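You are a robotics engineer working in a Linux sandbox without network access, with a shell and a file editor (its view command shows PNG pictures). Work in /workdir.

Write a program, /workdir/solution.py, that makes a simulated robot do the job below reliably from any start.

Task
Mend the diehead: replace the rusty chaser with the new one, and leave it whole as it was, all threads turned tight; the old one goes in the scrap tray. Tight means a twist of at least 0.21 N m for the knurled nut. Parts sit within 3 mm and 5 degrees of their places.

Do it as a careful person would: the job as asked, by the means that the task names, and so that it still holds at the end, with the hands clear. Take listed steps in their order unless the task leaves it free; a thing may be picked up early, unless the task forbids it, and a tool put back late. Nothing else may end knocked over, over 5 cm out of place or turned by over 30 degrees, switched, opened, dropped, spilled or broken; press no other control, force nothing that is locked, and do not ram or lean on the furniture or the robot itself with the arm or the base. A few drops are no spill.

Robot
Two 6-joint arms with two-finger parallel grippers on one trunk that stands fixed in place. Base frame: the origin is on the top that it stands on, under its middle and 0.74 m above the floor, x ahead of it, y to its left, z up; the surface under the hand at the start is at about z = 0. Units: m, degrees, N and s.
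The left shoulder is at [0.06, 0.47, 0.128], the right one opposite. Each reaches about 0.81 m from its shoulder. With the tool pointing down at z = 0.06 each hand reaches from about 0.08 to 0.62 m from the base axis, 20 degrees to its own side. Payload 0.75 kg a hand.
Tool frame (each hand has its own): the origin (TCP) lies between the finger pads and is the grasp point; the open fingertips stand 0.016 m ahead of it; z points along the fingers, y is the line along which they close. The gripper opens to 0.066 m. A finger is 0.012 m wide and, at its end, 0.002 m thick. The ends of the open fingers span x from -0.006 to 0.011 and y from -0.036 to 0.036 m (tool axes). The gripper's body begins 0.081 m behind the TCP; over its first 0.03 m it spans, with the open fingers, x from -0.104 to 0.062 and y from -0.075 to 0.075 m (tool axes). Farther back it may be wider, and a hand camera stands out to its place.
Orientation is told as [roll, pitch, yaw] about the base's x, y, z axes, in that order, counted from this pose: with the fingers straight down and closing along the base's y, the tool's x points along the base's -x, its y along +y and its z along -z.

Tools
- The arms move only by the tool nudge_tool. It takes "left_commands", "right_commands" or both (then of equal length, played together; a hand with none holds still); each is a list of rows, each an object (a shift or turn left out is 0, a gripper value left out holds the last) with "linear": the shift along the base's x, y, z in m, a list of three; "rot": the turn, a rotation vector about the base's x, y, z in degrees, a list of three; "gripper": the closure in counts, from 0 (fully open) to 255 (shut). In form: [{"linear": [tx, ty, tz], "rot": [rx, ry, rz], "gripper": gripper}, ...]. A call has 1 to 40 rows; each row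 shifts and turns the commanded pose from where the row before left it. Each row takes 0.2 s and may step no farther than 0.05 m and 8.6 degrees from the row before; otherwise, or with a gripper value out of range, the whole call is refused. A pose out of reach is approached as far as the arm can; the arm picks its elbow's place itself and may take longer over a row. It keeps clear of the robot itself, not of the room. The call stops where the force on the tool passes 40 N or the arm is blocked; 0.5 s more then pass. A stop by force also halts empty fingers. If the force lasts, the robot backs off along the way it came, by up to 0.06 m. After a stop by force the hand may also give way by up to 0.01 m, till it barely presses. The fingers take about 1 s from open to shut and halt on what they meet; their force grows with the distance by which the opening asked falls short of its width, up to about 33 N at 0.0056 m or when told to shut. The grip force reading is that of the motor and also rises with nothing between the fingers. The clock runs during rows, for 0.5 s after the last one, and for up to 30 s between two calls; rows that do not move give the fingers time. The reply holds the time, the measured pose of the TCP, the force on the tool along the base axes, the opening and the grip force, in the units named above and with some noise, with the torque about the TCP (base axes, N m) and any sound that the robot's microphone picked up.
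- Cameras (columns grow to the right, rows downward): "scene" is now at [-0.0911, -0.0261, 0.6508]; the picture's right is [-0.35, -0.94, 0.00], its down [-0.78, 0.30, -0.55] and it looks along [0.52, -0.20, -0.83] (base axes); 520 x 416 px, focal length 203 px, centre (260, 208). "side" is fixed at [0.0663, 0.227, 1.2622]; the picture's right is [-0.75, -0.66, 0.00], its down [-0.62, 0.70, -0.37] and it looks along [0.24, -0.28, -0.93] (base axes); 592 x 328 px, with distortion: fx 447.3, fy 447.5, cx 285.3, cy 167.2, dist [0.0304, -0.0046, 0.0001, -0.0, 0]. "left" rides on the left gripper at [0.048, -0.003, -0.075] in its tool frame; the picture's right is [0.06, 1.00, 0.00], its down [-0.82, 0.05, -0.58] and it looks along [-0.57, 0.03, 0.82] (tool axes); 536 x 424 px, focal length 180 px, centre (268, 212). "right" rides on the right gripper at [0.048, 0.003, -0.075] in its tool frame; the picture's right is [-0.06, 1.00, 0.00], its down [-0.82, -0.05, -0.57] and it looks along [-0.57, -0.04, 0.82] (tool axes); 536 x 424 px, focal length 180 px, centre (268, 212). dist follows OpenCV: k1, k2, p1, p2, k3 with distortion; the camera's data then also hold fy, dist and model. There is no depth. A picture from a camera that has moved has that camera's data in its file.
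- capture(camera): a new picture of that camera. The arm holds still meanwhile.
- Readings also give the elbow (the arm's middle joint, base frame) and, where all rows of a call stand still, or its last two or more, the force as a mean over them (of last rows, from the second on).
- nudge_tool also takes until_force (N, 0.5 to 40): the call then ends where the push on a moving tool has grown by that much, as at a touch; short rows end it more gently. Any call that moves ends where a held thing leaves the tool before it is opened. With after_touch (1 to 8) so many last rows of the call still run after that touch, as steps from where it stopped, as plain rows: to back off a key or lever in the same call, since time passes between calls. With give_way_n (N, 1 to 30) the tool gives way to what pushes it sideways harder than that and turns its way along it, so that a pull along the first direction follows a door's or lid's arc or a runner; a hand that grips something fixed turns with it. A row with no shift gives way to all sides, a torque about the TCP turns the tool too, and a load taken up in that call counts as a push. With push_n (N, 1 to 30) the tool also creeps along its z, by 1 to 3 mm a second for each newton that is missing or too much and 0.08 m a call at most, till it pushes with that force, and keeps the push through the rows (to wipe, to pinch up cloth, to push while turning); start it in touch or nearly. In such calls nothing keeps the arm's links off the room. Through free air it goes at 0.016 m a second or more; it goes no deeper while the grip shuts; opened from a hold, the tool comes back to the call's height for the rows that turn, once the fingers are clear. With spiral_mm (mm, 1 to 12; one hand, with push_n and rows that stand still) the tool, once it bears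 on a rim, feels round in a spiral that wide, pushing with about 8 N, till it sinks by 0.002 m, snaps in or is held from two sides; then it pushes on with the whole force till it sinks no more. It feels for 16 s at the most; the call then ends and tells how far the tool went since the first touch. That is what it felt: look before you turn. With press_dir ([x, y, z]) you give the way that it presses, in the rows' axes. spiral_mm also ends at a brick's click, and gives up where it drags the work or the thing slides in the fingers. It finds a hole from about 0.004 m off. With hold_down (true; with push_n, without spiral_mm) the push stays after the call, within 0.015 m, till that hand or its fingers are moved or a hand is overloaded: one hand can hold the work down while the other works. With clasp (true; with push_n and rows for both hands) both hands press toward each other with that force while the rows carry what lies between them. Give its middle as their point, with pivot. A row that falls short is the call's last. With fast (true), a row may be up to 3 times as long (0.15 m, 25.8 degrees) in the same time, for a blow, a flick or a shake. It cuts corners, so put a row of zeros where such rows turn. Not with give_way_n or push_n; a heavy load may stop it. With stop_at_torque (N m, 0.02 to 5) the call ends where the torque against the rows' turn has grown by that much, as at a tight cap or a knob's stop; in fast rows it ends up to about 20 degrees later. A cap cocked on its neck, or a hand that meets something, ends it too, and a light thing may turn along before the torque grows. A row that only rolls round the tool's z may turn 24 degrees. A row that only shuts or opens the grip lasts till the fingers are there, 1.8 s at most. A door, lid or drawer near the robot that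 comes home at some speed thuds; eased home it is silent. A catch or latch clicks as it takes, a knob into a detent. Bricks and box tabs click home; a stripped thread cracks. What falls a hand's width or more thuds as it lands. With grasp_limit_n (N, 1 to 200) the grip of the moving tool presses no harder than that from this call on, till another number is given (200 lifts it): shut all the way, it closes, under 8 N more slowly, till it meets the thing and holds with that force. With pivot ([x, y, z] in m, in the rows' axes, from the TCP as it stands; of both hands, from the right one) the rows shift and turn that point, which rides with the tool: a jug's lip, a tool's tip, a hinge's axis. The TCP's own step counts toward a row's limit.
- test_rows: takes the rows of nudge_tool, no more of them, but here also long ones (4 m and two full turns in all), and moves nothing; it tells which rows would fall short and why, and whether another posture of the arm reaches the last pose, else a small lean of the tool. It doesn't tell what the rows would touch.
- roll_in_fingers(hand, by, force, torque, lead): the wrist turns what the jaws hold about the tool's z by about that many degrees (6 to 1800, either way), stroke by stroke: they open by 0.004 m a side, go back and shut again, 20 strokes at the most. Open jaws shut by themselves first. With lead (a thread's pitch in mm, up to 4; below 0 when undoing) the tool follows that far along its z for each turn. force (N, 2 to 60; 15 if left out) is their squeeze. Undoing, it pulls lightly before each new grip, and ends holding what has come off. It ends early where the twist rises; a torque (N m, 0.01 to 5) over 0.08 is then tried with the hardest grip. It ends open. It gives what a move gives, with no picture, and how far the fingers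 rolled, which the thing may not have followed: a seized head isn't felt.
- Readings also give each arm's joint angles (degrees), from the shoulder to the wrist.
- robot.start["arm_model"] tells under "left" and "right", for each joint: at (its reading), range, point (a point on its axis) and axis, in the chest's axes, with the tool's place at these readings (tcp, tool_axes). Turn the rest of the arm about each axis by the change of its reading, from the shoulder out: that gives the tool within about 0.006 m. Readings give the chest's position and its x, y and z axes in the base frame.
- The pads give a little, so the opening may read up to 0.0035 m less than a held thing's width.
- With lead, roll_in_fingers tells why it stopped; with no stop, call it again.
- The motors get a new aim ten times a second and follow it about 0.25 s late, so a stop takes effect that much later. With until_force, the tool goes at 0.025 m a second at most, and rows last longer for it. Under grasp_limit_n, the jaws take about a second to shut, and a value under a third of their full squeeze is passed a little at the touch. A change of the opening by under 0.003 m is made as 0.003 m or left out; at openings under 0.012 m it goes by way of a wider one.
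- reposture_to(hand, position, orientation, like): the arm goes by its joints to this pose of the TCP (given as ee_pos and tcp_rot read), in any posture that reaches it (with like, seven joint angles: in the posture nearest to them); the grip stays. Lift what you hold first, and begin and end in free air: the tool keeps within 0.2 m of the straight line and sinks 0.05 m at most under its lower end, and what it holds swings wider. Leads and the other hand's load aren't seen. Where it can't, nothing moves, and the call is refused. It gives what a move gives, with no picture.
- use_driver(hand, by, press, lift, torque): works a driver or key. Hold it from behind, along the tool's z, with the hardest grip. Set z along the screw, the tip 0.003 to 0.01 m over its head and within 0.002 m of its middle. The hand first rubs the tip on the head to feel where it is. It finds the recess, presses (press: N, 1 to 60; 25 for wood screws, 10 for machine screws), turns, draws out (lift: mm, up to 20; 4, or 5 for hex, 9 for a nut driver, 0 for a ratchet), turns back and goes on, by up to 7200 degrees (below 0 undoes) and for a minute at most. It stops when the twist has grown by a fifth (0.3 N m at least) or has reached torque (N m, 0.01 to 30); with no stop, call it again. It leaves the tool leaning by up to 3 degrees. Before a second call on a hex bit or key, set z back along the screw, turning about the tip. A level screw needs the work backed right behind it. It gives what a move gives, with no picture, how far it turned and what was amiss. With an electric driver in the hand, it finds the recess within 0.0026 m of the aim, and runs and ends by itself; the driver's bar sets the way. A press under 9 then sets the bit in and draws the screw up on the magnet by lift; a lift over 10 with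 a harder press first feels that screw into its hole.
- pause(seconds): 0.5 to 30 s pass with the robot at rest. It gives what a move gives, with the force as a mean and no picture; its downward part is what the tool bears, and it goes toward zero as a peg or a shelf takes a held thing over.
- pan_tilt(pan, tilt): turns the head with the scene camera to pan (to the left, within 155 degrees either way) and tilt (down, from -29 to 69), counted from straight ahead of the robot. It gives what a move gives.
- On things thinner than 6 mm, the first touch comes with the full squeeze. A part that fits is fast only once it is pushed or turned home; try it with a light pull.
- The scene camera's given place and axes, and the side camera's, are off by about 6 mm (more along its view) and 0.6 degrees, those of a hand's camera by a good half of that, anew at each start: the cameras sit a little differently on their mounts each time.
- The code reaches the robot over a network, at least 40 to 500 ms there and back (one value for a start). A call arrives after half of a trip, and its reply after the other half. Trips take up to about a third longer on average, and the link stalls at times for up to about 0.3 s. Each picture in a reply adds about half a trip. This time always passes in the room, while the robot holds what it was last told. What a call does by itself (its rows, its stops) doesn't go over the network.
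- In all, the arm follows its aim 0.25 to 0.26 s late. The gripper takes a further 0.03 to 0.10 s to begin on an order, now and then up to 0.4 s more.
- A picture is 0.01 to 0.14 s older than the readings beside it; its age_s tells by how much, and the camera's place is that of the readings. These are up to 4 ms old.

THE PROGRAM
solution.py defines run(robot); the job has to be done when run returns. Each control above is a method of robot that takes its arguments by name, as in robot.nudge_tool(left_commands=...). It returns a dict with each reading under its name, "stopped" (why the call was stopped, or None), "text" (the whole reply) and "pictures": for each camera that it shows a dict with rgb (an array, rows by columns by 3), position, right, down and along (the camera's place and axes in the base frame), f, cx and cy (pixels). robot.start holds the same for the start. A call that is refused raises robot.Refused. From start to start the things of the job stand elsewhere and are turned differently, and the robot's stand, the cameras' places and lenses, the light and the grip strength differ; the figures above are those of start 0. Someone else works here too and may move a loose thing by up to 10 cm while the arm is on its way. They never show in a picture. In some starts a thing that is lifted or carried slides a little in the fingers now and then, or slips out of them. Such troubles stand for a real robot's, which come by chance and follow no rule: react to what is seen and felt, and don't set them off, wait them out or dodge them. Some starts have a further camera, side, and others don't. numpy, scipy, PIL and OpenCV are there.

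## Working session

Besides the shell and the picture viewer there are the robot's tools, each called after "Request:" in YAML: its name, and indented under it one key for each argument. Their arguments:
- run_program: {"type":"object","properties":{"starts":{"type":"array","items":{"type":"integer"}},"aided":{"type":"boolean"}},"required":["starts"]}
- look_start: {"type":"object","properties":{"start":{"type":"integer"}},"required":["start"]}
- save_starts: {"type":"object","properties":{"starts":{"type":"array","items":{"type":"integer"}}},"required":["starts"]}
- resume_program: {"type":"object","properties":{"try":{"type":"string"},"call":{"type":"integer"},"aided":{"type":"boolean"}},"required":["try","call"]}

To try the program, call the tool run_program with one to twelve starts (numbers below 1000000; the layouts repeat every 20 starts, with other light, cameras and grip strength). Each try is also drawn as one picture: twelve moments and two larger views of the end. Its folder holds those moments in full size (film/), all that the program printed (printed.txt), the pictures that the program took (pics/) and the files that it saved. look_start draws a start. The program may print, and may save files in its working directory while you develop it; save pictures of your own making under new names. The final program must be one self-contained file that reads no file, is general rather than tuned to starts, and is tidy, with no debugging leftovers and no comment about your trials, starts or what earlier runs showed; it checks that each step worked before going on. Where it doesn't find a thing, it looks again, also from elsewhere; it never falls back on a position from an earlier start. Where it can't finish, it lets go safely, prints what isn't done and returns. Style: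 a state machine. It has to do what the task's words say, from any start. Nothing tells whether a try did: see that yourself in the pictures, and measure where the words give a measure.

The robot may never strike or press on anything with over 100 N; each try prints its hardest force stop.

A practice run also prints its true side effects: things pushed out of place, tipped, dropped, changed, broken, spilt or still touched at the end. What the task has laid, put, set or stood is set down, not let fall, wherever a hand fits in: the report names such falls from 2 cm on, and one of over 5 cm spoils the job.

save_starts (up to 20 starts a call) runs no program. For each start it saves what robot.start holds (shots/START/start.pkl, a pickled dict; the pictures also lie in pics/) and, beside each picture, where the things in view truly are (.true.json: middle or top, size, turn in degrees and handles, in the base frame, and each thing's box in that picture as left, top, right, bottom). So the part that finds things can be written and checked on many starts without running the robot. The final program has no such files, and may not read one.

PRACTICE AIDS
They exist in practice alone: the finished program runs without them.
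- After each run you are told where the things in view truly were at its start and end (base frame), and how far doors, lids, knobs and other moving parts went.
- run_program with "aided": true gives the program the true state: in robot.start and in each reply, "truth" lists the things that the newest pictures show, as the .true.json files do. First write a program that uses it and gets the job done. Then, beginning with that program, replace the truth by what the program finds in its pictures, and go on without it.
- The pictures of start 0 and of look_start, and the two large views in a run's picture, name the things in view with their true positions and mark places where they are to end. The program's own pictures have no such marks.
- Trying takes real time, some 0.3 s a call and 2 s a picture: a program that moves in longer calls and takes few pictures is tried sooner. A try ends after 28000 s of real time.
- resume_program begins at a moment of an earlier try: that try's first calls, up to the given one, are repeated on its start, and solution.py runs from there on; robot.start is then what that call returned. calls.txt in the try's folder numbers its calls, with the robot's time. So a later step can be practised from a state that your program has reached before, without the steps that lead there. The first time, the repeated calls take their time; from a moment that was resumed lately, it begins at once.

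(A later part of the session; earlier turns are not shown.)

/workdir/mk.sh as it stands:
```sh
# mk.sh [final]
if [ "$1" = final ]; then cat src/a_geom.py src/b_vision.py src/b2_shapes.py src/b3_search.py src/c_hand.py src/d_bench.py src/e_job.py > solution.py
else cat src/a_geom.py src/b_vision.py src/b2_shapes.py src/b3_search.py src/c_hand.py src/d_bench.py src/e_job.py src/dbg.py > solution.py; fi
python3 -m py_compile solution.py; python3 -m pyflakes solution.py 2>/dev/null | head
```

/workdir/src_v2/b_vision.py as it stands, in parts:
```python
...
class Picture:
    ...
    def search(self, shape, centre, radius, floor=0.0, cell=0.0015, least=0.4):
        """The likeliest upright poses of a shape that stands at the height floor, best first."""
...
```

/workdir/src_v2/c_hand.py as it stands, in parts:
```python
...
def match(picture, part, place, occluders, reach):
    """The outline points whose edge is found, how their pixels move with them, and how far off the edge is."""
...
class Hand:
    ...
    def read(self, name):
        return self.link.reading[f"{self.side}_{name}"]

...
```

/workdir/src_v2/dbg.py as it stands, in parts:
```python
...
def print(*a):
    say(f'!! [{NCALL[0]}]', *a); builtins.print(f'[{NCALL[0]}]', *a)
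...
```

Request:
run_program:
  starts: [200,201,202,203,207,209,210,211]
  aided: true

```text
start 200: the program ran to its end; ended at 1766 s after 817 calls; force stops 0; side effects: none; picture: runs/034_start200/film.png
truly, at the start (base frame, m): chaser middle [0.381, -0.091, 0.045], turned -45.0 degrees; chaser middle [0.381, -0.043, 0.045], turned 45.0 degrees; new chaser middle [0.265, -0.078, 0.015], turned -21.0 degrees; die head cover middle [0.357, -0.067, 0.07], turned -90.0 degrees; pipe guide middle [0.357, -0.067, 0.077], turned -90.0 degrees; knurled nut middle [0.357, -0.022, 0.086], turned -90.0 degrees; knurled nut middle [0.357, -0.112, 0.086], turned -90.0 degrees; scrap tray top [0.405, -0.219, 0.004], turned 15.0 degrees; stop rod middle [0.424, 0.15, 0.059], turned -90.0 degrees; planet pin middle [0.25, 0.135, 0.036], turned -90.0 degrees; taper shank middle [0.337, 0.19, 0.047], turned -90.0 degrees; scrap tray middle [0.405, -0.219, 0.015], turned 15.0 degrees; planet pin middle [0.25, 0.182, 0.036], turned -90.0 degrees; red banded die middle [0.344, -0.36, 0.007], turned -90.0 degrees; blue ringed tap middle [0.337, -0.444, 0.064], turned -90.0 degrees; blue banded die middle [0.27, -0.36, 0.011], turned -90.0 degrees
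truly, at the end (base frame, m): chaser middle [0.381, -0.091, 0.045], turned -45.0 degrees; new chaser middle [0.333, -0.043, 0.045], turned 135.0 degrees; die head cover middle [0.357, -0.067, 0.07], turned -90.0 degrees; pipe guide middle [0.357, -0.066, 0.077], turned -89.0 degrees; knurled nut middle [0.357, -0.022, 0.086], turned 108.0 degrees; knurled nut middle [0.357, -0.112, 0.086], turned -19.0 degrees; rusty chaser middle [0.406, -0.218, 0.019], turned 14.0 degrees; scrap tray top [0.405, -0.219, 0.004], turned 15.0 degrees; red ringed tap middle [0.272, -0.444, 0.054], turned -90.0 degrees; blue ringed tap middle [0.337, -0.444, 0.064], turned -90.0 degrees; flanged bush middle [0.25, 0.396, 0.021], turned -90.0 degrees; thrust collar middle [0.25, 0.338, 0.016], turned -90.0 degrees; rod buffer middle [0.25, 0.282, 0.023], turned -90.0 degrees; blue banded die middle [0.27, -0.36, 0.011], turned -90.0 degrees; planet pin middle [0.25, 0.229, 0.036], turned -90.0 degrees; planet gear middle [0.252, 0.46, 0.023], turned -68.0 degrees
[259] remove_nuts: the right hand was stopped: stopped in row 7 (right hand): the held thing left the tool; the commanded pose is now the measured one
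[261] LOST right nut last [-119. -174.] [([-216.0, -101.0, 20.0], 30.0, 0), ([0.0, -44.0, 109.0], 29.0, 0)]
[338] remove_nuts: the right hand was stopped: stopped in row 5 (right hand): the held thing left the tool; the commanded pose is now the measured one
[340] LOST right nut last [-181. -207.] [([-216.0, -101.0, 20.0], 30.0, 0), ([-162.0, -206.0, 34.0], 13.0, 76)]
[493] fit_cover: the cover isn't where it was
[493] LOST cover last [-276. -192.] [([-340.0, -135.0, 11.0], -94.0, 0)]
[817] Done: the new chaser is in, the die head is whole and the rusty chaser is in the scrap tray.
[817] END None t=1766 cpu=333

start 201: the program ran to its end; ended at 1384 s after 696 calls; force stops 0; side effects: none; picture: runs/034_start201/film.png
truly, at the start (base frame, m): chaser middle [0.381, -0.041, 0.045], turned -45.0 degrees; chaser middle [0.381, 0.007, 0.045], turned 45.0 degrees; new chaser middle [0.414, 0.11, 0.015], turned -137.0 degrees; die head cover middle [0.357, -0.017, 0.07], turned -90.0 degrees; pipe guide middle [0.357, -0.017, 0.077], turned -90.0 degrees; knurled nut middle [0.357, 0.028, 0.086], turned -90.0 degrees; knurled nut middle [0.357, -0.062, 0.086], turned -90.0 degrees; scrap tray top [0.269, -0.187, 0.004], turned -77.0 degrees; stop rod middle [0.424, 0.2, 0.059], turned -90.0 degrees; planet pin middle [0.25, 0.185, 0.036], turned -90.0 degrees; taper shank middle [0.337, 0.24, 0.047], turned -90.0 degrees; planet pin middle [0.25, 0.232, 0.036], turned -90.0 degrees; sun gear spindle middle [0.424, 0.28, 0.058], turned -90.0 degrees; planet pin middle [0.25, 0.279, 0.036], turned -90.0 degrees; scrap tray middle [0.269, -0.187, 0.015], turned -77.0 degrees; blue ringed tap middle [0.337, -0.394, 0.064], turned -90.0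 degrees
truly, at the end (base frame, m): chaser middle [0.381, -0.041, 0.045], turned -45.0 degrees; new chaser middle [0.333, 0.008, 0.045], turned 135.0 degrees; die head cover middle [0.357, -0.016, 0.07], turned -90.0 degrees; pipe guide middle [0.356, -0.017, 0.077], turned -90.0 degrees; knurled nut middle [0.357, 0.028, 0.086], turned 108.0 degrees; knurled nut middle [0.357, -0.062, 0.086], turned 101.0 degrees; rusty chaser middle [0.269, -0.187, 0.019], turned 103.0 degrees; scrap tray top [0.269, -0.187, 0.004], turned -77.0 degrees; red ringed tap middle [0.272, -0.394, 0.054], turned -90.0 degrees; blue ringed tap middle [0.337, -0.394, 0.064], turned -90.0 degrees; rod buffer middle [0.25, 0.332, 0.023], turned -90.0 degrees; planet pin middle [0.25, 0.279, 0.036], turned -90.0 degrees; thrust collar middle [0.25, 0.388, 0.016], turned -90.0 degrees; flanged bush middle [0.25, 0.446, 0.021], turned -90.0 degrees; blue banded die middle [0.27, -0.31, 0.011], turned -90.0 degrees; planet pin middle [0.25, 0.232, 0.036], turned -90.0 degrees
[696] Done: the new chaser is in, the die head is whole and the rusty chaser is in the scrap tray.
[696] END None t=1384 cpu=52

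start 202: the program ran to its end; ended at 1446 s after 667 calls; force stops 0; side effects: none; picture: runs/034_start202/film.png
truly, at the start (base frame, m): chaser middle [0.381, -0.041, 0.045], turned -45.0 degrees; chaser middle [0.381, 0.007, 0.045], turned 45.0 degrees; new chaser middle [0.212, 0.079, 0.015], turned 116.0 degrees; die head cover middle [0.357, -0.017, 0.07], turned -90.0 degrees; pipe guide middle [0.357, -0.017, 0.077], turned -90.0 degrees; knurled nut middle [0.357, 0.028, 0.086], turned -90.0 degrees; knurled nut middle [0.357, -0.062, 0.086], turned -90.0 degrees; scrap tray top [0.393, -0.191, 0.004], turned -98.0 degrees; stop rod middle [0.424, 0.2, 0.059], turned -90.0 degrees; scrap tray middle [0.393, -0.191, 0.015], turned -98.0 degrees; planet pin middle [0.25, 0.185, 0.036], turned -90.0 degrees; taper shank middle [0.337, 0.24, 0.047], turned -90.0 degrees; planet pin middle [0.25, 0.232, 0.036], turned -90.0 degrees; sun gear spindle middle [0.424, 0.28, 0.058], turned -90.0 degrees; planet pin middle [0.25, 0.279, 0.036], turned -90.0 degrees; red banded die middle [0.345, -0.31, 0.007], turned -90.0 degrees
truly, at the end (base frame, m): chaser middle [0.381, -0.041, 0.045], turned -45.0 degrees; new chaser middle [0.333, 0.007, 0.045], turned 135.0 degrees; die head cover middle [0.357, -0.017, 0.07], turned -90.0 degrees; pipe guide middle [0.357, -0.016, 0.077], turned -90.0 degrees; knurled nut middle [0.357, 0.028, 0.086], turned 114.0 degrees; knurled nut middle [0.357, -0.062, 0.086], turned 100.0 degrees; rusty chaser middle [0.393, -0.19, 0.019], turned 82.0 degrees; scrap tray top [0.393, -0.191, 0.004], turned -98.0 degrees; red ringed tap middle [0.272, -0.394, 0.054], turned -90.0 degrees; blue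 ringed tap middle [0.337, -0.394, 0.064], turned -90.0 degrees; rod buffer middle [0.25, 0.332, 0.023], turned -90.0 degrees; planet pin middle [0.25, 0.279, 0.036], turned -90.0 degrees; thrust collar middle [0.25, 0.388, 0.016], turned -90.0 degrees; blue banded die middle [0.27, -0.31, 0.011], turned -90.0 degrees; flanged bush middle [0.25, 0.446, 0.021], turned -90.0 degrees; yellow ringed tap middle [0.402, -0.394, 0.049], turned -90.0 degrees
[667] Done: the new chaser is in, the die head is whole and the rusty chaser is in the scrap tray.
[667] END None t=1446 cpu=50

start 203: the program ran to its end; ended at 1354 s after 640 calls; force stops 0; side effects: none; picture: runs/034_start203/film.png
truly, at the start (base frame, m): chaser middle [0.331, 0.059, 0.045], turned -45.0 degrees; chaser middle [0.331, 0.107, 0.045], turned 45.0 degrees; new chaser middle [0.17, 0.069, 0.015], turned 163.0 degrees; die head cover middle [0.307, 0.083, 0.07], turned -90.0 degrees; pipe guide middle [0.307, 0.083, 0.077], turned -90.0 degrees; knurled nut middle [0.307, 0.128, 0.086], turned -90.0 degrees; knurled nut middle [0.307, 0.038, 0.086], turned -90.0 degrees; rusty chaser middle [0.283, 0.107, 0.045], turned 135.0 degrees; scrap tray top [0.371, -0.099, 0.004], turned -98.0 degrees; scrap tray middle [0.371, -0.099, 0.015], turned -98.0 degrees; stop rod middle [0.374, 0.3, 0.059], turned -90.0 degrees; planet pin middle [0.2, 0.285, 0.036], turned -90.0 degrees; taper shank middle [0.287, 0.34, 0.047], turned -90.0 degrees; green banded die middle [0.369, -0.21, 0.009], turned -90.0 degrees; red banded die middle [0.294, -0.21, 0.007], turned -90.0 degrees; blue ringed tap middle [0.287, -0.294, 0.064], turned -90.0 degrees
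truly, at the end (base frame, m): chaser middle [0.331, 0.059, 0.045], turned -45.0 degrees; chaser middle [0.331, 0.107, 0.045], turned 45.0 degrees; new chaser middle [0.283, 0.107, 0.045], turned 135.0 degrees; chaser middle [0.283, 0.059, 0.045], turned -135.0 degrees; die head cover middle [0.307, 0.083, 0.07], turned -90.0 degrees; pipe guide middle [0.307, 0.083, 0.077], turned -90.0 degrees; knurled nut middle [0.307, 0.128, 0.086], turned 177.0 degrees; knurled nut middle [0.307, 0.038, 0.086], turned 168.0 degrees; rusty chaser middle [0.371, -0.1, 0.019], turned 82.0 degrees; scrap tray top [0.371, -0.099, 0.004], turned -98.0 degrees; blue ringed tap middle [0.287, -0.294, 0.064], turned -90.0 degrees; red ringed tap middle [0.222, -0.294, 0.054], turned -90.0 degrees; taper shank middle [0.287, 0.34, 0.047], turned -90.0 degrees; planet pin middle [0.2, 0.332, 0.036], turned -90.0 degrees; planet pin middle [0.2, 0.379, 0.036], turned -90.0 degrees; planet pin middle [0.2, 0.285, 0.036], turned -90.0 degrees
[640] Done: the new chaser is in, the die head is whole and the rusty chaser is in the scrap tray.
[640] END None t=1354 cpu=47

start 207: the program ran to its end; ended at 1420 s after 697 calls; force stops 0; side effects: none; picture: runs/034_start207/film.png
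truly, at the start (base frame, m): chaser middle [0.381, 0.009, 0.045], turned -45.0 degrees; new chaser middle [0.253, 0.142, 0.015], turned -32.0 degrees; die head cover middle [0.357, 0.033, 0.07], turned -90.0 degrees; pipe guide middle [0.357, 0.033, 0.077], turned -90.0 degrees; knurled nut middle [0.357, 0.078, 0.086], turned -90.0 degrees; knurled nut middle [0.357, -0.012, 0.086], turned -90.0 degrees; scrap tray top [0.229, -0.139, 0.004], turned -81.0 degrees; stop rod middle [0.424, 0.25, 0.059], turned -90.0 degrees; taper shank middle [0.337, 0.29, 0.047], turned -90.0 degrees; planet pin middle [0.25, 0.235, 0.036], turned -90.0 degrees; sun gear spindle middle [0.424, 0.33, 0.058], turned -90.0 degrees; planet pin middle [0.25, 0.282, 0.036], turned -90.0 degrees; planet pin middle [0.25, 0.329, 0.036], turned -90.0 degrees; rod buffer middle [0.25, 0.382, 0.023], turned -90.0 degrees; scrap tray middle [0.229, -0.139, 0.015], turned -81.0 degrees; thrust collar middle [0.25, 0.438, 0.016], turned -90.0 degrees
truly, at the end (base frame, m): chaser middle [0.381, 0.009, 0.045], turned -45.0 degrees; new chaser middle [0.333, 0.057, 0.045], turned 135.0 degrees; die head cover middle [0.357, 0.033, 0.07], turned -90.0 degrees; pipe guide middle [0.357, 0.033, 0.077], turned -90.0 degrees; knurled nut middle [0.357, 0.078, 0.086], turned 173.0 degrees; knurled nut middle [0.357, -0.012, 0.086], turned 113.0 degrees; rusty chaser middle [0.232, -0.143, 0.019], turned 99.0 degrees; scrap tray top [0.229, -0.139, 0.004], turned -81.0 degrees; red ringed tap middle [0.272, -0.344, 0.054], turned -90.0 degrees; blue ringed tap middle [0.337, -0.344, 0.064], turned -90.0 degrees; planet pin middle [0.25, 0.329, 0.036], turned -90.0 degrees; rod buffer middle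 [0.25, 0.382, 0.023], turned -90.0 degrees; planet pin middle [0.25, 0.282, 0.036], turned -90.0 degrees; taper shank middle [0.337, 0.29, 0.047], turned -90.0 degrees; thrust collar middle [0.25, 0.438, 0.016], turned -90.0 degrees; planet pin middle [0.25, 0.235, 0.036], turned -90.0 degrees
[396] fit_cover: the left hand was stopped: stopped in row 3 (left hand): the held thing left the tool; the commanded pose is now the measured one
[398] LOST cover last [-279.  234.] [([-279.0, 235.0, 37.0], -91.0, 0)]
[697] Done: the new chaser is in, the die head is whole and the rusty chaser is in the scrap tray.
[697] END None t=1420 cpu=101

start 209: the program ran to its end; ended at 1328 s after 637 calls; force stops 0; side effects: none; picture: runs/034_start209/film.png
truly, at the start (base frame, m): chaser middle [0.331, 0.009, 0.045], turned -45.0 degrees; chaser middle [0.331, 0.057, 0.045], turned 45.0 degrees; new chaser middle [0.366, 0.173, 0.015], turned -129.0 degrees; chaser middle [0.283, 0.009, 0.045], turned -135.0 degrees; die head cover middle [0.307, 0.033, 0.07], turned -90.0 degrees; pipe guide middle [0.307, 0.033, 0.077], turned -90.0 degrees; knurled nut middle [0.307, 0.078, 0.086], turned -90.0 degrees; knurled nut middle [0.307, -0.012, 0.086], turned -90.0 degrees; rusty chaser middle [0.283, 0.057, 0.045], turned 135.0 degrees; scrap tray top [0.3, -0.124, 0.004], turned -88.0 degrees; scrap tray middle [0.3, -0.124, 0.015], turned -88.0 degrees; stop rod middle [0.374, 0.25, 0.059], turned -90.0 degrees; green banded die middle [0.369, -0.26, 0.009], turned -90.0 degrees; red banded die middle [0.295, -0.26, 0.007], turned -90.0 degrees; taper shank middle [0.287, 0.29, 0.047], turned -90.0 degrees; planet pin middle [0.2, 0.235, 0.036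], turned -90.0 degrees
truly, at the end (base frame, m): chaser middle [0.331, 0.009, 0.045], turned -45.0 degrees; chaser middle [0.331, 0.057, 0.045], turned 45.0 degrees; new chaser middle [0.283, 0.058, 0.045], turned 135.0 degrees; die head cover middle [0.307, 0.033, 0.07], turned -90.0 degrees; pipe guide middle [0.307, 0.034, 0.077], turned -90.0 degrees; knurled nut middle [0.307, 0.078, 0.086], turned 172.0 degrees; knurled nut middle [0.307, -0.012, 0.086], turned 109.0 degrees; rusty chaser middle [0.3, -0.125, 0.019], turned -177.0 degrees; scrap tray top [0.3, -0.124, 0.004], turned -88.0 degrees; blue ringed tap middle [0.287, -0.344, 0.064], turned -90.0 degrees; red ringed tap middle [0.222, -0.344, 0.054], turned -90.0 degrees; planet pin middle [0.2, 0.329, 0.036], turned -90.0 degrees; taper shank middle [0.287, 0.29, 0.047], turned -90.0 degrees; rod buffer middle [0.2, 0.382, 0.023], turned -90.0 degrees; planet pin middle [0.2, 0.282, 0.036], turned -90.0 degrees; yellow ringed tap middle [0.352, -0.344, 0.049], turned -90.0 degrees
[637] Done: the new chaser is in, the die head is whole and the rusty chaser is in the scrap tray.
[637] END None t=1328 cpu=49

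start 210: the program ran to its end; ended at 1237 s after 581 calls; force stops 0; side effects: none; picture: runs/034_start210/film.png
truly, at the start (base frame, m): chaser middle [0.331, 0.009, 0.045], turned -45.0 degrees; chaser middle [0.331, 0.057, 0.045], turned 45.0 degrees; new chaser middle [0.424, 0.14, 0.015], turned 45.0 degrees; die head cover middle [0.307, 0.033, 0.07], turned -90.0 degrees; pipe guide middle [0.307, 0.033, 0.077], turned -90.0 degrees; knurled nut middle [0.307, 0.078, 0.086], turned -90.0 degrees; knurled nut middle [0.307, -0.012, 0.086], turned -90.0 degrees; rusty chaser middle [0.283, 0.057, 0.045], turned 135.0 degrees; scrap tray top [0.329, -0.146, 0.004], turned -96.0 degrees; stop rod middle [0.374, 0.25, 0.059], turned -90.0 degrees; scrap tray middle [0.329, -0.146, 0.015], turned -96.0 degrees; taper shank middle [0.287, 0.29, 0.047], turned -90.0 degrees; planet pin middle [0.2, 0.235, 0.036], turned -90.0 degrees; planet pin middle [0.2, 0.282, 0.036], turned -90.0 degrees; sun gear spindle middle [0.374, 0.33, 0.058], turned -90.0 degrees; green banded die middle [0.369, -0.26, 0.009], turned -90.0 degrees
truly, at the end (base frame, m): chaser middle [0.331, 0.009, 0.045], turned -45.0 degrees; chaser middle [0.331, 0.057, 0.045], turned 45.0 degrees; new chaser middle [0.283, 0.058, 0.045], turned 135.0 degrees; die head cover middle [0.307, 0.034, 0.07], turned -90.0 degrees; pipe guide middle [0.307, 0.033, 0.077], turned -89.0 degrees; knurled nut middle [0.307, 0.078, 0.086], turned 176.0 degrees; knurled nut middle [0.307, -0.012, 0.086], turned 108.0 degrees; rusty chaser middle [0.33, -0.144, 0.019], turned 84.0 degrees; scrap tray top [0.329, -0.146, 0.004], turned -96.0 degrees; blue ringed tap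 middle [0.287, -0.344, 0.064], turned -90.0 degrees; red ringed tap middle [0.222, -0.344, 0.054], turned -90.0 degrees; planet pin middle [0.2, 0.329, 0.036], turned -90.0 degrees; taper shank middle [0.287, 0.29, 0.047], turned -90.0 degrees; rod buffer middle [0.2, 0.382, 0.023], turned -90.0 degrees; yellow ringed tap middle [0.352, -0.344, 0.049], turned -90.0 degrees; planet pin middle [0.2, 0.282, 0.036], turned -90.0 degrees
[581] Done: the new chaser is in, the die head is whole and the rusty chaser is in the scrap tray.
[581] END None t=1237 cpu=48

start 211: the program ran to its end; ended at 1317 s after 657 calls; force stops 0; side effects: none; picture: runs/034_start211/film.png
truly, at the start (base frame, m): chaser middle [0.331, 0.009, 0.045], turned -45.0 degrees; chaser middle [0.331, 0.057, 0.045], turned 45.0 degrees; new chaser middle [0.189, 0.129, 0.015], turned 34.0 degrees; chaser middle [0.283, 0.009, 0.045], turned -135.0 degrees; die head cover middle [0.307, 0.033, 0.07], turned -90.0 degrees; pipe guide middle [0.307, 0.033, 0.077], turned -90.0 degrees; knurled nut middle [0.307, 0.078, 0.086], turned -90.0 degrees; knurled nut middle [0.307, -0.012, 0.086], turned -90.0 degrees; rusty chaser middle [0.283, 0.057, 0.045], turned 135.0 degrees; scrap tray top [0.362, -0.146, 0.004], turned -89.0 degrees; stop rod middle [0.374, 0.25, 0.059], turned -90.0 degrees; scrap tray middle [0.362, -0.146, 0.015], turned -89.0 degrees; taper shank middle [0.287, 0.29, 0.047], turned -90.0 degrees; planet pin middle [0.2, 0.235, 0.036], turned -90.0 degrees; sun gear spindle middle [0.374, 0.33, 0.058], turned -90.0 degrees; planet pin middle [0.2, 0.282, 0.036], turned -90.0 degrees
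truly, at the end (base frame, m): chaser middle [0.331, 0.009, 0.045], turned -45.0 degrees; chaser middle [0.331, 0.057, 0.045], turned 45.0 degrees; new chaser middle [0.283, 0.057, 0.045], turned 135.0 degrees; die head cover middle [0.307, 0.033, 0.07], turned -90.0 degrees; pipe guide middle [0.307, 0.033, 0.077], turned -91.0 degrees; knurled nut middle [0.307, 0.078, 0.086], turned 169.0 degrees; knurled nut middle [0.307, -0.012, 0.086], turned 118.0 degrees; rusty chaser middle [0.364, -0.144, 0.019], turned 91.0 degrees; scrap tray top [0.362, -0.146, 0.004], turned -89.0 degrees; blue ringed tap middle [0.287, -0.344, 0.064], turned -90.0 degrees; red ringed tap middle [0.222, -0.344, 0.054], turned -90.0 degrees; yellow ringed tap middle [0.352, -0.344, 0.049], turned -90.0 degrees; taper shank middle [0.287, 0.29, 0.047], turned -90.0 degrees; planet pin middle [0.2, 0.329, 0.036], turned -90.0 degrees; rod buffer middle [0.2, 0.382, 0.023], turned -90.0 degrees; planet pin middle [0.2, 0.282, 0.036], turned -90.0 degrees
[657] Done: the new chaser is in, the die head is whole and the rusty chaser is in the scrap tray.
[657] END None t=1317 cpu=49
```

```bash
cd /workdir && python3 - <<'EOF'
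import re,glob
for f in sorted(glob.glob('runs/034_*/dbg.txt')):
    L=open(f).read().split('\n'); out=[]; on=False; cur=[]
    for l in L:
        if l.startswith('CK') : on='fit_nuts' in l
        m=re.match(r'\s+spin (-?\d+)/(-?\d+).*twist (-?[\d.]+)',l)
        if on and m: cur.append((int(m[1]),int(m[2]),float(m[3])))
        if on and 'sits' in l:
            free=[c[2] for c in cur if c[1]>200 and c[0]>c[1]-5]; last=[c for c in cur if 0<c[1]<5]
            out.append(f'free {free} total {sum(c[0] for c in cur if c[1]>200)} steps {len(last)} turned {sum(c[0] for c in last)} last {[c[2] for c in cur[-3:]]}'); cur=[]
    print(f[5:17],*out,sep='\n   ')
EOF
```

```text
034_start200
   free [-0.01, 0.02, 0.03, 0.05, 0.02, 0.05, 0.06] total 2157 steps 10 turned 29 last [0.36, 0.4, 0.45]
   free [0.06, 0.04, 0.07, -0.0, 0.09, -0.0, 0.07] total 2118 steps 22 turned 75 last [0.31, 0.41, 0.42]
034_start201
   free [0.04, 0.04, 0.06, 0.03, 0.05, 0.02, 0.03] total 2161 steps 14 turned 48 last [0.32, 0.35, 0.42]
   free [0.04, 0.03, 0.01, 0.06, 0.06, 0.0, 0.04] total 2128 steps 29 turned 101 last [0.24, 0.22, 0.52]
034_start202
   free [0.07, 0.05, 0.06, 0.05, 0.04, 0.03, -0.0] total 2160 steps 12 turned 40 last [0.37, 0.41, 0.43]
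   free [0.02, 0.01, 0.02, 0.07, 0.02, 0.06, 0.03] total 2109 steps 23 turned 79 last [0.39, 0.4, 0.43]
034_start203
   free [0.05, 0.02, 0.02, 0.04, 0.04, 0.02, 0.07] total 2154 steps 15 turned 48 last [0.29, 0.37, 0.42]
   free [0.06, 0.04, 0.07, 0.04, 0.04, 0.02, 0.06] total 2110 steps 22 turned 73 last [0.35, 0.39, 0.44]
034_start207
   free [0.03, 0.05, 0.03, 0.05, 0.03, 0.05, 0.03] total 2148 steps 12 turned 38 last [0.37, 0.39, 0.44]
   free [0.04, 0.03, 0.05, 0.0, 0.05, 0.01, 0.07] total 2120 steps 21 turned 73 last [0.37, 0.37, 0.45]
034_start209
   free [0.07, 0.06, 0.06, 0.01, 0.03, 0.05, 0.05] total 2156 steps 9 turned 28 last [0.35, 0.37, 0.44]
   free [0.0, -0.01, 0.06, 0.01, 0.0, 0.06, 0.02] total 2120 steps 21 turned 74 last [0.4, 0.41, 0.43]
034_start210
   free [0.06, 0.03, 0.04, 0.0, 0.06, 0.02, -0.01] total 2157 steps 9 turned 26 last [0.4, 0.37, 0.42]
   free [0.02, 0.05, 0.02, 0.04, 0.03, -0.01, 0.04] total 2120 steps 22 turned 76 last [0.39, 0.39, 0.48]
034_start211
   free [0.04, 0.02, 0.06, 0.03, 0.03, 0.04, 0.01] total 2161 steps 10 turned 31 last [0.36, 0.38, 0.43]
   free [0.05, 0.05, 0.06, 0.05, 0.05, 0.04, 0.1] total 2100 steps 25 turned 82 last [0.35, 0.39, 0.47]
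```

```bash
cd /workdir && grep -h ">>" runs/02[4-9]_*/dbg.txt runs/034_*/dbg.txt | sed 's/[-0-9.]\+/N/g' | sort | uniq -c | sort -rn | head -20; grep -n "spin" runs/034_start201/dbg.txt | tail -34 | awk '{print $3,$NF}' | tr '\n' ';'; sh mk.sh final; awk 'length>120{print FILENAME": "FNR": "length}' src/[a-e]*.py | grep -v dbg
```

```text
     65      >> right hand out of reach, approached as far as the arm can: row N (row N: the arm would meet the robot's body; short by N m and N degrees)
      3      >> heard: thud
      1      >> left hand out of reach, approached as far as the arm can: row N (row N: the arm would meet the robot's body; short by N m and N degrees)
      1      >> left hand out of reach, approached as far as the arm can: row N (row N: the arm can't take that pose from this posture; short by N m and N degrees)
286/286 0.00;-286/-286 0.03;286/286 0.04;-286/-286 0.00;125/286 -0.15;1/3 0.19;4/3 0.20;4/3 0.14;3/3 0.22;3/3 0.22;4/3 0.21;4/3 0.19;4/3 0.25;3/3 0.24;4/3 0.26;3/3 0.31;4/3 0.30;3/3 0.32;3/3 0.37;3/3 0.35;4/3 0.37;3/3 0.36;4/3 0.39;5/3 0.24;4/3 0.29;3/3 0.35;3/3 0.36;5/3 0.12;2/3 0.40;3/3 0.40;6/3 0.15;3/3 0.24;4/3 0.22;2/3 0.52;src/c_hand.py: 252: 122
src/c_hand.py: 347: 122
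```

```bash
cd /workdir && sed -n 60,330p src/b_vision.py; cat src/b3_search.py
```

```text
        return self.f * local[..., :2] / np.maximum(local[..., 2:], 1e-3) + self.centre

    def within(self, pixels, margin=4):
        return ((pixels > margin) & (pixels < np.array(self.rgb.shape[1::-1]) - 1 - margin)).all(-1)

    def shows(self, pixels):
        """Whether the pixels lie in the picture and clear of the fingers."""
        shown = self.within(pixels)
        at = np.round(pixels[shown]).astype(int)
        shown[shown] = ~self.covered[at[:, 1], at[:, 0]]
        return shown

    def material(self, kind, points):
        """How much each point of a grid looks like a material; 0 where it is out of sight."""
        pixels = self.project(points)
        return likeness(kind, sample(self.rgb, pixels)) * self.shows(pixels)

    def fitness(self, shape, pose, margin):
        """How clearly (up to 1) the shape's material ends at its outline, if it stands at pose."""
        inside, outside = self.material(shape.kind, apply(pose, shape.borders(margin))).mean(axis=1)
        return inside - outside

    def silhouette(self, corners):
        """Mask of the pixels that the convex body with these corners covers."""
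        mask = np.zeros(self.covered.shape, np.uint8)
        pixels = np.round(np.clip(self.project(corners), -999, 1999)).astype(np.int32)
        return cv2.fillConvexPoly(mask, cv2.convexHull(pixels), 1)

    def span(self, shape):
        """About how many pixels long the shape looks."""
        return np.hypot(2 * shape.radius, shape.height) * self.f / self.pose[2, 3]

    def relief(self, parts):
        """For each pixel, the height at which it meets one of the parts (else 0), and that part's material."""
        eye, pixels = self.pose[:3, 3], np.dstack(np.indices(self.covered.shape)[::-1])
        rays = np.dstack([(pixels - self.centre) / self.f, np.ones(self.covered.shape)]) @ self.pose[:3, :3].T
        heights, kinds = np.zeros(self.covered.shape, np.float32), np.full(self.covered.shape, "", object)
        for part in parts:
            corners = apply(part.pose, np.vstack(part.shape.corners))
            mask = (self.silhouette(corners) > 0) & (rays[..., 2] < -0.1)
            levels = np.arange(corners[:, 2].max() - 0.0003, corners[:, 2].min(), -0.0015)
            points = eye + (rays[mask] / rays[mask][:, 2:])[:, None] * (levels - eye[2])[:, None]
            tops = np.zeros_like(heights)
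            tops[mask] = (levels * (part.shape.distance(apply(inverse(part.pose), points)) < 0)).max(axis=1)
            kinds[tops > heights] = part.shape.kind
            heights = np.maximum(heights, tops)
        return heights, kinds

    def clues(self, shape, known):
        """For each pixel, above 0 if it may show the shape and below if not, and the height of what may hide it.

        The clue is 0 where a finger or the top of a known part accounts for the pixel.
        """
        heights, kinds = self.relief(known)
        level = heights == cv2.dilate(heights, np.ones((3, 3), np.uint8))
        explained = cv2.dilate(np.uint8(level & (kinds == shape.kind)), np.ones((5, 5), np.uint8)) > 0
        own = likeness(shape.kind, self.rgb)
        clues = own - (1 - own) * (0.1 + 0.7 * backdrop(shape.kind, self.rgb))
        clues = np.where(explained, np.minimum(clues, 0), clues) * ~self.covered
        _, patches, stats, _ = cv2.connectedComponentsWithStats(np.uint8(clues > 0), connectivity=4)
        too_large = stats[patches, cv2.CC_STAT_AREA] > 2 * self.span(shape) ** 2
        clues[too_large] = np.minimum(clues[too_large], -0.2)
        return np.dstack([np.pad(clues[1:-1, 1:-1], 1), heights]).astype(np.float32)

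    def sets_off(self, shape, pose):
        """Whether mat, tray or die head surround the shape's silhouette, if it is at pose."""
        solid = self.silhouette(apply(pose, np.vstack(shape.corners)))
        distance = cv2.distanceTransform(1 - solid, cv2.DIST_L2, 3)
        band = (distance > 2) & (distance < 5)
        return band.any() and backdrop(shape.kind, self.rgb[band]).mean() > 0.6

    def search(self, shape, centre, radius, floor=0.0, cell=0.0015, least=0.4):
        """The likeliest upright poses of a shape that stands at the height floor, best first."""
        steps = np.arange(-radius - shape.radius, radius + shape.radius, cell)
        x, y = np.meshgrid(centre[0] + steps, centre[1] + steps)
        seen = self.material(shape.kind, np.dstack([x, y, np.full_like(x, floor + shape.points[0, 2])]))
        seen = cv2.GaussianBlur(seen.astype(np.float32), (0, 0), 0.6)
        margin = 0.03 * shape.radius + 1.4 * cell
        half = int((shape.radius + margin) / cell) + 2
        yaws = np.arange(0, shape.period, 1.5 * cell / shape.radius) if shape.period else [0.0]
        scores = []
        for yaw in yaws:
            stencil = np.zeros((2 * half + 1,) * 2, np.float32)
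            for sign, border in zip((1, -1), apply(upright(0, 0, 0, yaw), shape.borders(margin))):
                at = np.round(border[:, :2] / cell).astype(int) + half
                np.add.at(stencil, (at[:, 1], at[:, 0]), sign / len(border))
            scores.append(cv2.filter2D(seen, -1, stencil, borderType=cv2.BORDER_CONSTANT))
        best, score = np.argmax(scores, axis=0), np.max(scores, axis=0)
        score[np.hypot(x - centre[0], y - centre[1]) > radius] = 0
        poses = []
        while len(poses) < 6 and score.max() > least:
            at = np.unravel_index(score.argmax(), score.shape)
            poses.append(upright(x[at], y[at], floor, yaws[best[at]]))
            score[np.hypot(x - x[at], y - y[at]) < 1.5 * shape.radius] = 0
        return poses

    def find_edges(self, pixels, normals, kind, reach):
        """Along each outward normal, the offset at which the material ends, and whether it does."""
        steps = np.arange(-reach - 4, reach + 4.01, 0.5)
        profile = sample(self.rgb, pixels[:, None] + steps[None, :, None] * normals[:, None])
        inside = likeness(kind, profile)

        def window(values, first, last):
            return np.mean([values[:, 8 + k:len(steps) - 8 + k] for k in range(first, last + 1)], axis=0)

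        contrast = np.linalg.norm(window(profile, 1, 2) - window(profile, -2, -1), axis=2)
        beyond = window(inside, 2, 6) * (0.4 if kind == "steel" else 0.95)
        score = (window(inside, -6, -2) * (1 - beyond) * np.sqrt(np.minimum(contrast, 60))
                 * (1 + contrast / 500) * (contrast > 8) * np.exp(-0.5 * (steps[8:-8] / (0.8 * reach)) ** 2))
        rows, best = np.arange(len(pixels)), score.argmax(axis=1)
        near = profile[rows[:, None], best[:, None] + 8 + np.arange(-5, 6)]
        first = near[:, :2].mean(axis=1)
        change = near[:, -2:].mean(axis=1) - first
        share = ((near - first[:, None]) * change[:, None]).sum(2) / ((change ** 2).sum(1)[:, None] + 1e-6)
        offsets = steps[8:-8][best] + 0.5 * (5.5 - np.clip(share, 0, 1).sum(axis=1))
        return offsets, (score[rows, best] > 1.0) & self.within(pixels + offsets[:, None] * normals)


# ---------------------------------------------------------------- models of the parts

def ring(radius, z, count, x=0.0, y=0.0):
    angles = np.linspace(0, 2 * np.pi, count, endpoint=False)
    out = np.c_[np.cos(angles), np.sin(angles), np.zeros(count)]
    return np.array([x, y, z]) + radius * out, out


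def hole(*where):
    points, outward = ring(*where)
    return points, -outward


def oblong(half_x, half_y, z, spacing):
    points, normals = [], []
    for out, half, span in (((1, 0), half_x, half_y), ((-1, 0), half_x, half_y),
                            ((0, 1), half_y, half_x), ((0, -1), half_y, half_x)):
        out = np.array([*out, 0.0])
        along = np.linspace(-1, 1, int(2 * span / spacing) + 2)[1:-1, None] * span
        points.append(out * half + along * np.cross(UP, out) + z * UP)
        normals.append(np.tile(out, (len(along), 1)))
    return np.vstack(points), np.vstack(normals)


class Shape:
    """Upright solids of one material, less a bore and slots, and their level outlines.

    An outline is (points, outward normals, depth). Where the wall under it faces the camera, its
    silhouette lies lower by that depth, or is of no use if that is nan. The shape looks the same
    again after a turn of period, or is round if that is 0. It can rest at the tilts rests (degrees).
    """

    def __init__(self, kind, period, outlines, cylinders=(), boxes=(), bore=0.0, slots=(), rests=(0, 180)):
        self.kind, self.period, self.rests = kind, period, np.radians(rests)
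        self.cylinders, self.boxes, self.bore, self.slots = cylinders, boxes, bore, slots
        self.points = np.vstack([o[0] for o in outlines])
        self.normals = np.vstack([o[1] for o in outlines])
        self.depths = np.concatenate([np.broadcast_to(o[2], len(o[0])) for o in outlines])
        self.corners = [np.array(list(product(*zip(low, high)))) for low, high in boxes]
        self.corners += [np.vstack([ring(radius, z, 24, x, y)[0] for z in (low, high)])
                         for x, y, radius, low, high in cylinders]
        self.radius = np.linalg.norm(self.points[:, :2], axis=1).max()
        self.height = np.vstack(self.corners)[:, 2].max()
        self.middle = upright(0, 0, self.height / 2)

    def borders(self, margin):
        """Points just inside and just outside the outlines."""
        return np.array([self.points - margin * self.normals, self.points + margin * self.normals])

    def edges(self, eye):
        """Points, tangents and outward directions of the outlines as seen from eye."""
        drop = np.where(((eye - self.points) * self.normals).sum(axis=1) > 0, self.depths, 0.0)
        sure = ~np.isnan(drop)
        return (self.points - np.outer(drop, UP))[sure], np.cross(UP, self.normals[sure]), self.normals[sure]

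    def distance(self, points):
        """About how far each point lies outside the solids; below 0 if it is inside."""
        x, y, z = np.moveaxis(points, -1, 0)
        apart = [np.maximum(np.hypot(x - a, y - b) - radius, np.maximum(low - z, z - high))
                 for a, b, radius, low, high in self.cylinders]
        apart += [np.maximum(low - points, points - high).max(axis=-1) for low, high in self.boxes]
        hollows = [0.001 - shape.distance(apply(inverse(pose), points)) for shape, pose in self.slots]
        hollows += [self.bore - np.hypot(x, y)] if self.bore else []
        return np.max([np.min(apart, axis=0), *hollows], axis=0)

    def skin(self, count):
        """Points spread evenly over the surface, and the normals there."""
        reach = np.array([self.radius, self.radius, self.height / 2]) + 0.001
        points = self.middle[:3, 3] + reach * np.random.default_rng(0).uniform(-1, 1, (200 * count, 3))
        points = points[np.abs(self.distance(points)) < 0.0005]
        apart = self.distance(points)
        normals = np.stack([(self.distance(points + 1e-7 * e) - apart) / 1e-7 for e in np.eye(3)], axis=1)
        points -= apart[:, None] * normals
        order = np.lexsort([heading(points.T), np.round(points[:, 2] / 0.005), np.round(normals[:, 2])])
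        chosen = order[np.linspace(0, len(order) - 1, count).astype(int)]
        return points[chosen], normals[chosen]

    def resting(self, rot, x, y):
        """The pose with that rotation in which it rests on the bench with its middle over x, y."""
        pose = frame(rot, (x, y, 0.0)) @ inverse(self.middle)
        return raised(pose, -apply(pose, np.vstack(self.corners))[:, 2].min())

    def hides(self, eye, points):
        """Whether the solids stand between the eye and each point."""
        ray = eye - points
        ray[np.abs(ray) < 1e-9] = 1e-9
        hidden = np.zeros(len(points), bool)
        for x, y, radius, low, high in self.cylinders:
            rel = points[:, :2] - (x, y)
            a, b = (ray[:, :2] ** 2).sum(1), (rel * ray[:, :2]).sum(1)
            square = b * b - a * ((rel ** 2).sum(1) - radius ** 2)
            root = np.sqrt(np.maximum(square, 0))
            levels = np.sort((np.array([low, high]) - points[:, 2:]) / ray[:, 2:], axis=1)
            enter = np.maximum((-b - root) / a, levels[:, 0])
            leave = np.minimum((-b + root) / a, levels[:, 1])
            hidden |= (square > 0) & (leave > np.maximum(enter, 0.06))
        for low, high in self.boxes:
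            ends = np.sort([(np.array(low) - points) / ray, (np.array(high) - points) / ray], axis=0)
            hidden |= ends[1].min(axis=1) > np.maximum(ends[0].max(axis=1), 0.06)
        return hidden


class Fingers:
    """The straight silhouette edges of the two fingers at an opening, in the tool frame."""

    kind = "dark"
    LINES = np.array([[[0.01829, 0.0236, -0.03429], [0.00797, 0.00197, 0.01614]],
                      [[0.00773, -0.00012, 0.01505], [-0.00038, -0.00004, 0.01544]],
                      [[-0.00195, 0.00014, 0.01442], [-0.02567, 0.00671, -0.05124]]])

    def __init__(self, width):
        self.width = width
        self.lines = [(self.LINES + (0, width / 2, 0)) * (1, side, 1) for side in (1, -1)]
        points, tangents, outward = [], [], []
        for side, lines in zip((1, -1), self.lines):
            for (a, b), shares in zip(lines, (np.linspace(0.05, 0.95, 20), np.linspace(0.3, 0.7, 4),
                                              np.linspace(0.05, 0.95, 24))):
                points.append(a + shares[:, None] * (b - a))
                tangents.append(np.tile((b - a) / norm(b - a), (len(shares), 1)))
                outward.append(tangents[-1] * side)
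        self.points, self.tangents, self.sense = np.vstack(points), np.vstack(tangents), np.vstack(outward)

    def edges(self, eye):
        return self.points, self.tangents, np.cross(self.points - eye, self.sense)

    def hides(self, eye, points):
        return np.zeros(len(points), bool)

    def bulk(self):
        """Points all over the fingers."""
        along, across, through = np.meshgrid(np.linspace(0, 1.8, 20), np.linspace(0, 1, 4), (0, 0.5, 1))
        x = -0.003 - 0.017 * along + across * (0.012 + 0.027 * along)
        y = self.width / 2 + through * (0.002 + 0.022 * along)
        return np.vstack([np.stack([x, side * y, 0.0155 - 0.05 * along], axis=-1).reshape(-1, 3) for side in (1, -1)])

    def shadow(self, picture, tool):
        """Mask of the pixels that the fingers cover, with a small margin."""
        mask = np.zeros(picture.rgb.shape[:2], np.uint8)
        for side, lines in zip((1, -1), self.lines):
            outer, tip, inner, root = picture.project(apply(tool, [lines[0, 0], *lines[1], lines[2, 1]]))
            bulge = outer + (0, -12)
            corners = [bulge + (600 * side, -30), bulge, outer, tip, inner, inner + 3 * (root - inner),
                       root + (600 * side, 600)]
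            cv2.fillPoly(mask, [np.round(corners).astype(np.int32)], 1)
        return cv2.dilate(mask, cv2.getStructuringElement(cv2.MORPH_ELLIPSE, (7, 7))) > 0


# ---------------------------------------------------------------- finding parts in pictures

def apart_from(parts, points):
    """How far each point lies from the nearest of the parts."""
    distances = [part.shape.distance(apply(inverse(part.pose), points)) for part in parts]
    return np.min([np.ones(points.shape[:-1]), *distances], axis=0)


class Survey:
    """Pictures from several sides, in which a fallen part is sought in any pose that the known parts leave it."""

    def __init__(self, shape, pictures, known):
        self.shape, self.known = shape, known
        self.views = [(picture, picture.clues(shape, known)) for picture in pictures]
        points, self.normals = shape.skin(2400)
        self.points = points - shape.middle[:3, 3]
        self.random = np.random.default_rng(0)
        self.sights = Rotation.from_quat(self.random.normal(size=(600, 4))).apply(UP)
        steps = shape.radius * np.linspace(0.1, 1.3, 16)[:, None, None] ** 2
        self.exposed = np.array([shape.distance(points + 0.0005 * self.normals + steps * sight).min(axis=0) > 0
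                                 for sight in self.sights])

    def spots(self, centre, radius, possible):
        """Possible points where the pictures agree on a patch of the shape's material, best first."""
        steps = np.arange(-radius, radius, 0.005)
        floor = np.dstack([*np.meshgrid(centre[0] + steps, centre[1] + steps), np.zeros((len(steps),) * 2)])
        levels = np.arange(0.01, 0.12, 0.006)
        grid = np.vstack([floor + level * UP for level in levels])
        score = np.zeros(grid.shape[:2])
        for picture, clues in self.views:
            blurred = cv2.GaussianBlur(clues[..., 0], (0, 0), 0.12 * picture.span(self.shape))
            score += np.clip(sample(blurred + 0.5 * (clues[..., 0] != 0), picture.project(grid)), -0.2, 0.9)
        room = np.minimum(apart_from(self.known, grid), grid[..., 2])
        score *= (room > 0) & (room < self.shape.height) & np.tile(possible(floor), (len(levels), 1))
        spots = []
        while len(spots) < 6 and score.max() > 0.8:
            spots.append(grid[np.unravel_index(score.argmax(), score.shape)])
            score[np.linalg.norm(grid - spots[-1], axis=-1) < self.shape.radius + 0.02] = 0
        return spots

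    def evidence(self, rots, points, spot, stride):
        """For each pose, the mean clue over the pixels that should show its material, and their share.

        Bright metal is sure to show its own colour only where it mirrors what is above it.
        """
        total, area = np.zeros(len(rots)), np.zeros(len(rots))
        normals, exposed = self.normals[::stride], self.exposed[:, ::stride]
        rise = rots[:, 2] @ normals.T
        for picture, clues in self.views:
            eye = picture.pose[:3, 3]
            sight = (eye - spot) / norm(eye - spot)
            facing = np.maximum(sight @ rots @ normals.T, 0)
            weight = facing * exposed[np.argmax(sight @ rots @ self.sights.T, axis=1)]
            weight *= (0.2 / (eye[2] - points[..., 2])) ** 2
            seen, hidden_below = np.moveaxis(sample(clues, picture.project(points)), -1, 0)
            seen = seen * (points[..., 2] > hidden_below - 0.003)
            if self.shape.kind in ("steel", "brass"):
                weight *= np.maximum(ramp(2 * facing * rise - sight[2], 0.1, 0.5), np.where(seen > 0, 0.7, 0.25))
            total += (weight * seen).mean(axis=1) / len(self.views)
            area += (weight * (seen != 0)).mean(axis=1) / len(self.views)
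        return total, area

    def unrest(self, rots, points, near):
        """How far each pose is from one at rest: sunk into something, afloat, unsupported or off balance."""
        apart, lowered = (apart_from(near, points - drop * UP).min(axis=1) for drop in (0.0, 0.004))
        floor = points[..., 2].min(axis=1)
        clear = np.minimum(apart, floor)
        support = clear - np.minimum(lowered, floor - 0.004)
        askew = np.abs(tilt_of(rots)[:, None] - self.shape.rests).min(axis=1)
        if self.shape.boxes:
            askew = np.linalg.norm(np.sort(np.abs(rots[:, 2]))[:, :2], axis=1)
        return 60 * np.abs(clear) + 0.2 * ramp(-support, -0.0015, 0.0) + 0.5 * askew * ramp(apart, 0.002, 0.005)

    def refine(self, spot):
        """The resting pose near a spot that explains most of the clues, its score, and how well they fill it.

        Random poses are bred for a while, the best of each band of tilt among themselves:
        each is kept, turned over about its three axes, and jolted ten times. In the later
        rounds fewer poses are judged by more points.
        """
        near = [part for part in self.known if norm(part.pose[:2, 3] - spot[:2]) < part.shape.radius + 0.09]
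        rots = Rotation.from_quat(self.random.normal(size=(3000, 4))).as_matrix()
        seen = self.random.choice(self.points, len(rots)) * self.random.uniform(size=(len(rots), 1))
        middles = spot - np.einsum("nij,nj->ni", rots, seen)
        for size in np.geomspace(1, 0.06, 26):
            stride = 8 if size > 0.22 else 1
            points = self.points[::stride] @ rots.transpose(0, 2, 1) + middles[:, None]
            total, area = self.evidence(rots, points, spot, stride)
            score = total / 0.2 - (1.1 - size) * self.unrest(rots, points[:, ::1 + 2 // stride], near)
            order = np.argsort(-score)
            pose = frame(rots[order[0]], middles[order[0]]) @ inverse(self.shape.middle)
            fill = total[order[0]] / (area[order[0]] + 0.006)
            bands = np.digitize(tilt_of(rots[order]), np.radians([25, 60, 115, 160]))
            best = np.concatenate([order[bands == band][:stride] for band in range(5)])
            brood, child = np.tile(best, 14), np.repeat(np.arange(14), len(best))[:, None]
            jolt = size * self.random.normal(size=(len(brood), 6)) * (child > 3)
            flip = np.where((child < 3) & (child != np.arange(3)), -1, 1)
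            rots = Rotation.from_rotvec(0.3 * jolt[:, :3]).as_matrix() @ rots[brood] * flip[:, None]
            middles = middles[brood] + 0.005 * jolt[:, 3:]
        return pose, score.max(), fill

    def find(self, centre, radius, possible):
        """The poses in which the pictures show the shape over possible points near centre, best first."""
        found = sorted((self.refine(spot) for spot in self.spots(centre, radius, possible)), key=lambda fit: -fit[1])
        return [pose for pose, score, fill in found if score > 0.06 and fill > 0.2
                and np.mean([picture.sets_off(self.shape, pose) for picture, _ in self.views]) > 0.5]
```

```bash
cd /workdir && grep -c "would meet" runs/02[4-9]_*/dbg.txt runs/034_*/dbg.txt | grep -v ":0"; python3 - <<'EOF'
import re,glob
rows=[]
for f in sorted(glob.glob('runs/0[123]*/dbg.txt')):
    L=open(f).read().split('\n'); on=False; cur=[]; g=0
    for l in L:
        if l.startswith('CK') : on='fit_nuts' in l
        m=re.search(r' g=([\d.]+)$',l)
        if m and float(m[1])>10: g=float(m[1])
        m=re.match(r'\s+spin (-?\d+)/(-?\d+).*twist (-?[\d.]+)',l)
        if on and m: cur.append((int(m[1]),int(m[2]),float(m[3])))
        if on and 'sits' in l:
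            last=[c for c in cur if 0<c[1]<5]
            rows.append((len(last),f[5:17],g,' '.join('%d'%(100*c[2]) for c in last[-60:]))); cur=[]
rows.sort(reverse=True)
print(len(rows))
for r in rows[:12]: print(*r)
print(sorted(set(round(r[2]) for r in rows)))
EOF
```

```text
runs/027_start1/dbg.txt:66
67
35 025_start1/d 32.9 11 7 14 15 18 17 16 19 17 20 20 24 22 24 23 27 30 34 35 39 39 37 41 36 36 32 37 39 41 16 26 30 28 27 54
32 027_start17/ 32.7 11 17 10 23 16 16 19 24 23 22 20 26 23 28 33 32 33 32 31 35 39 36 39 41 33 41 24 24 34 35 25 46
29 034_start201 33.2 19 20 14 22 22 21 19 25 24 26 31 30 32 37 35 37 36 39 24 28 35 36 12 40 40 15 24 22 52
27 027_start2/d 33.4 12 18 15 16 18 18 17 19 12 20 21 22 22 30 27 27 30 31 28 25 33 35 36 41 38 39 44
26 027_start1/d 33.1 16 16 15 20 19 17 18 22 24 18 30 33 28 28 31 34 36 34 33 35 33 34 41 36 40 46
26 027_start0/d 33.2 13 10 18 16 18 17 20 22 23 18 19 25 26 28 28 30 35 31 36 32 32 28 39 39 40 43
25 034_start211 32.7 10 11 14 12 11 22 15 18 22 16 21 23 21 27 26 28 31 33 33 32 33 34 35 39 47
25 026_start2/d 33.1 14 15 20 15 18 16 22 18 25 27 28 28 28 31 35 30 35 36 39 38 39 27 32 35 45
25 025_start16/ 33.0 8 11 14 15 16 20 23 16 24 25 26 22 23 23 26 26 25 34 28 31 36 31 36 38 43
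25 025_start15/ 33.3 17 12 16 14 19 18 19 19 24 23 21 26 32 31 33 34 36 38 35 28 33 38 40 42 46
25 024_start6/d 33.1 14 15 11 17 18 15 18 21 19 23 26 25 32 36 36 36 34 38 37 37 33 35 32 37 45
25 024_start4/d 33.3 13 18 14 14 21 19 18 22 23 23 23 25 31 32 33 31 35 36 39 28 28 37 40 39 42
[32, 33, 34]
```

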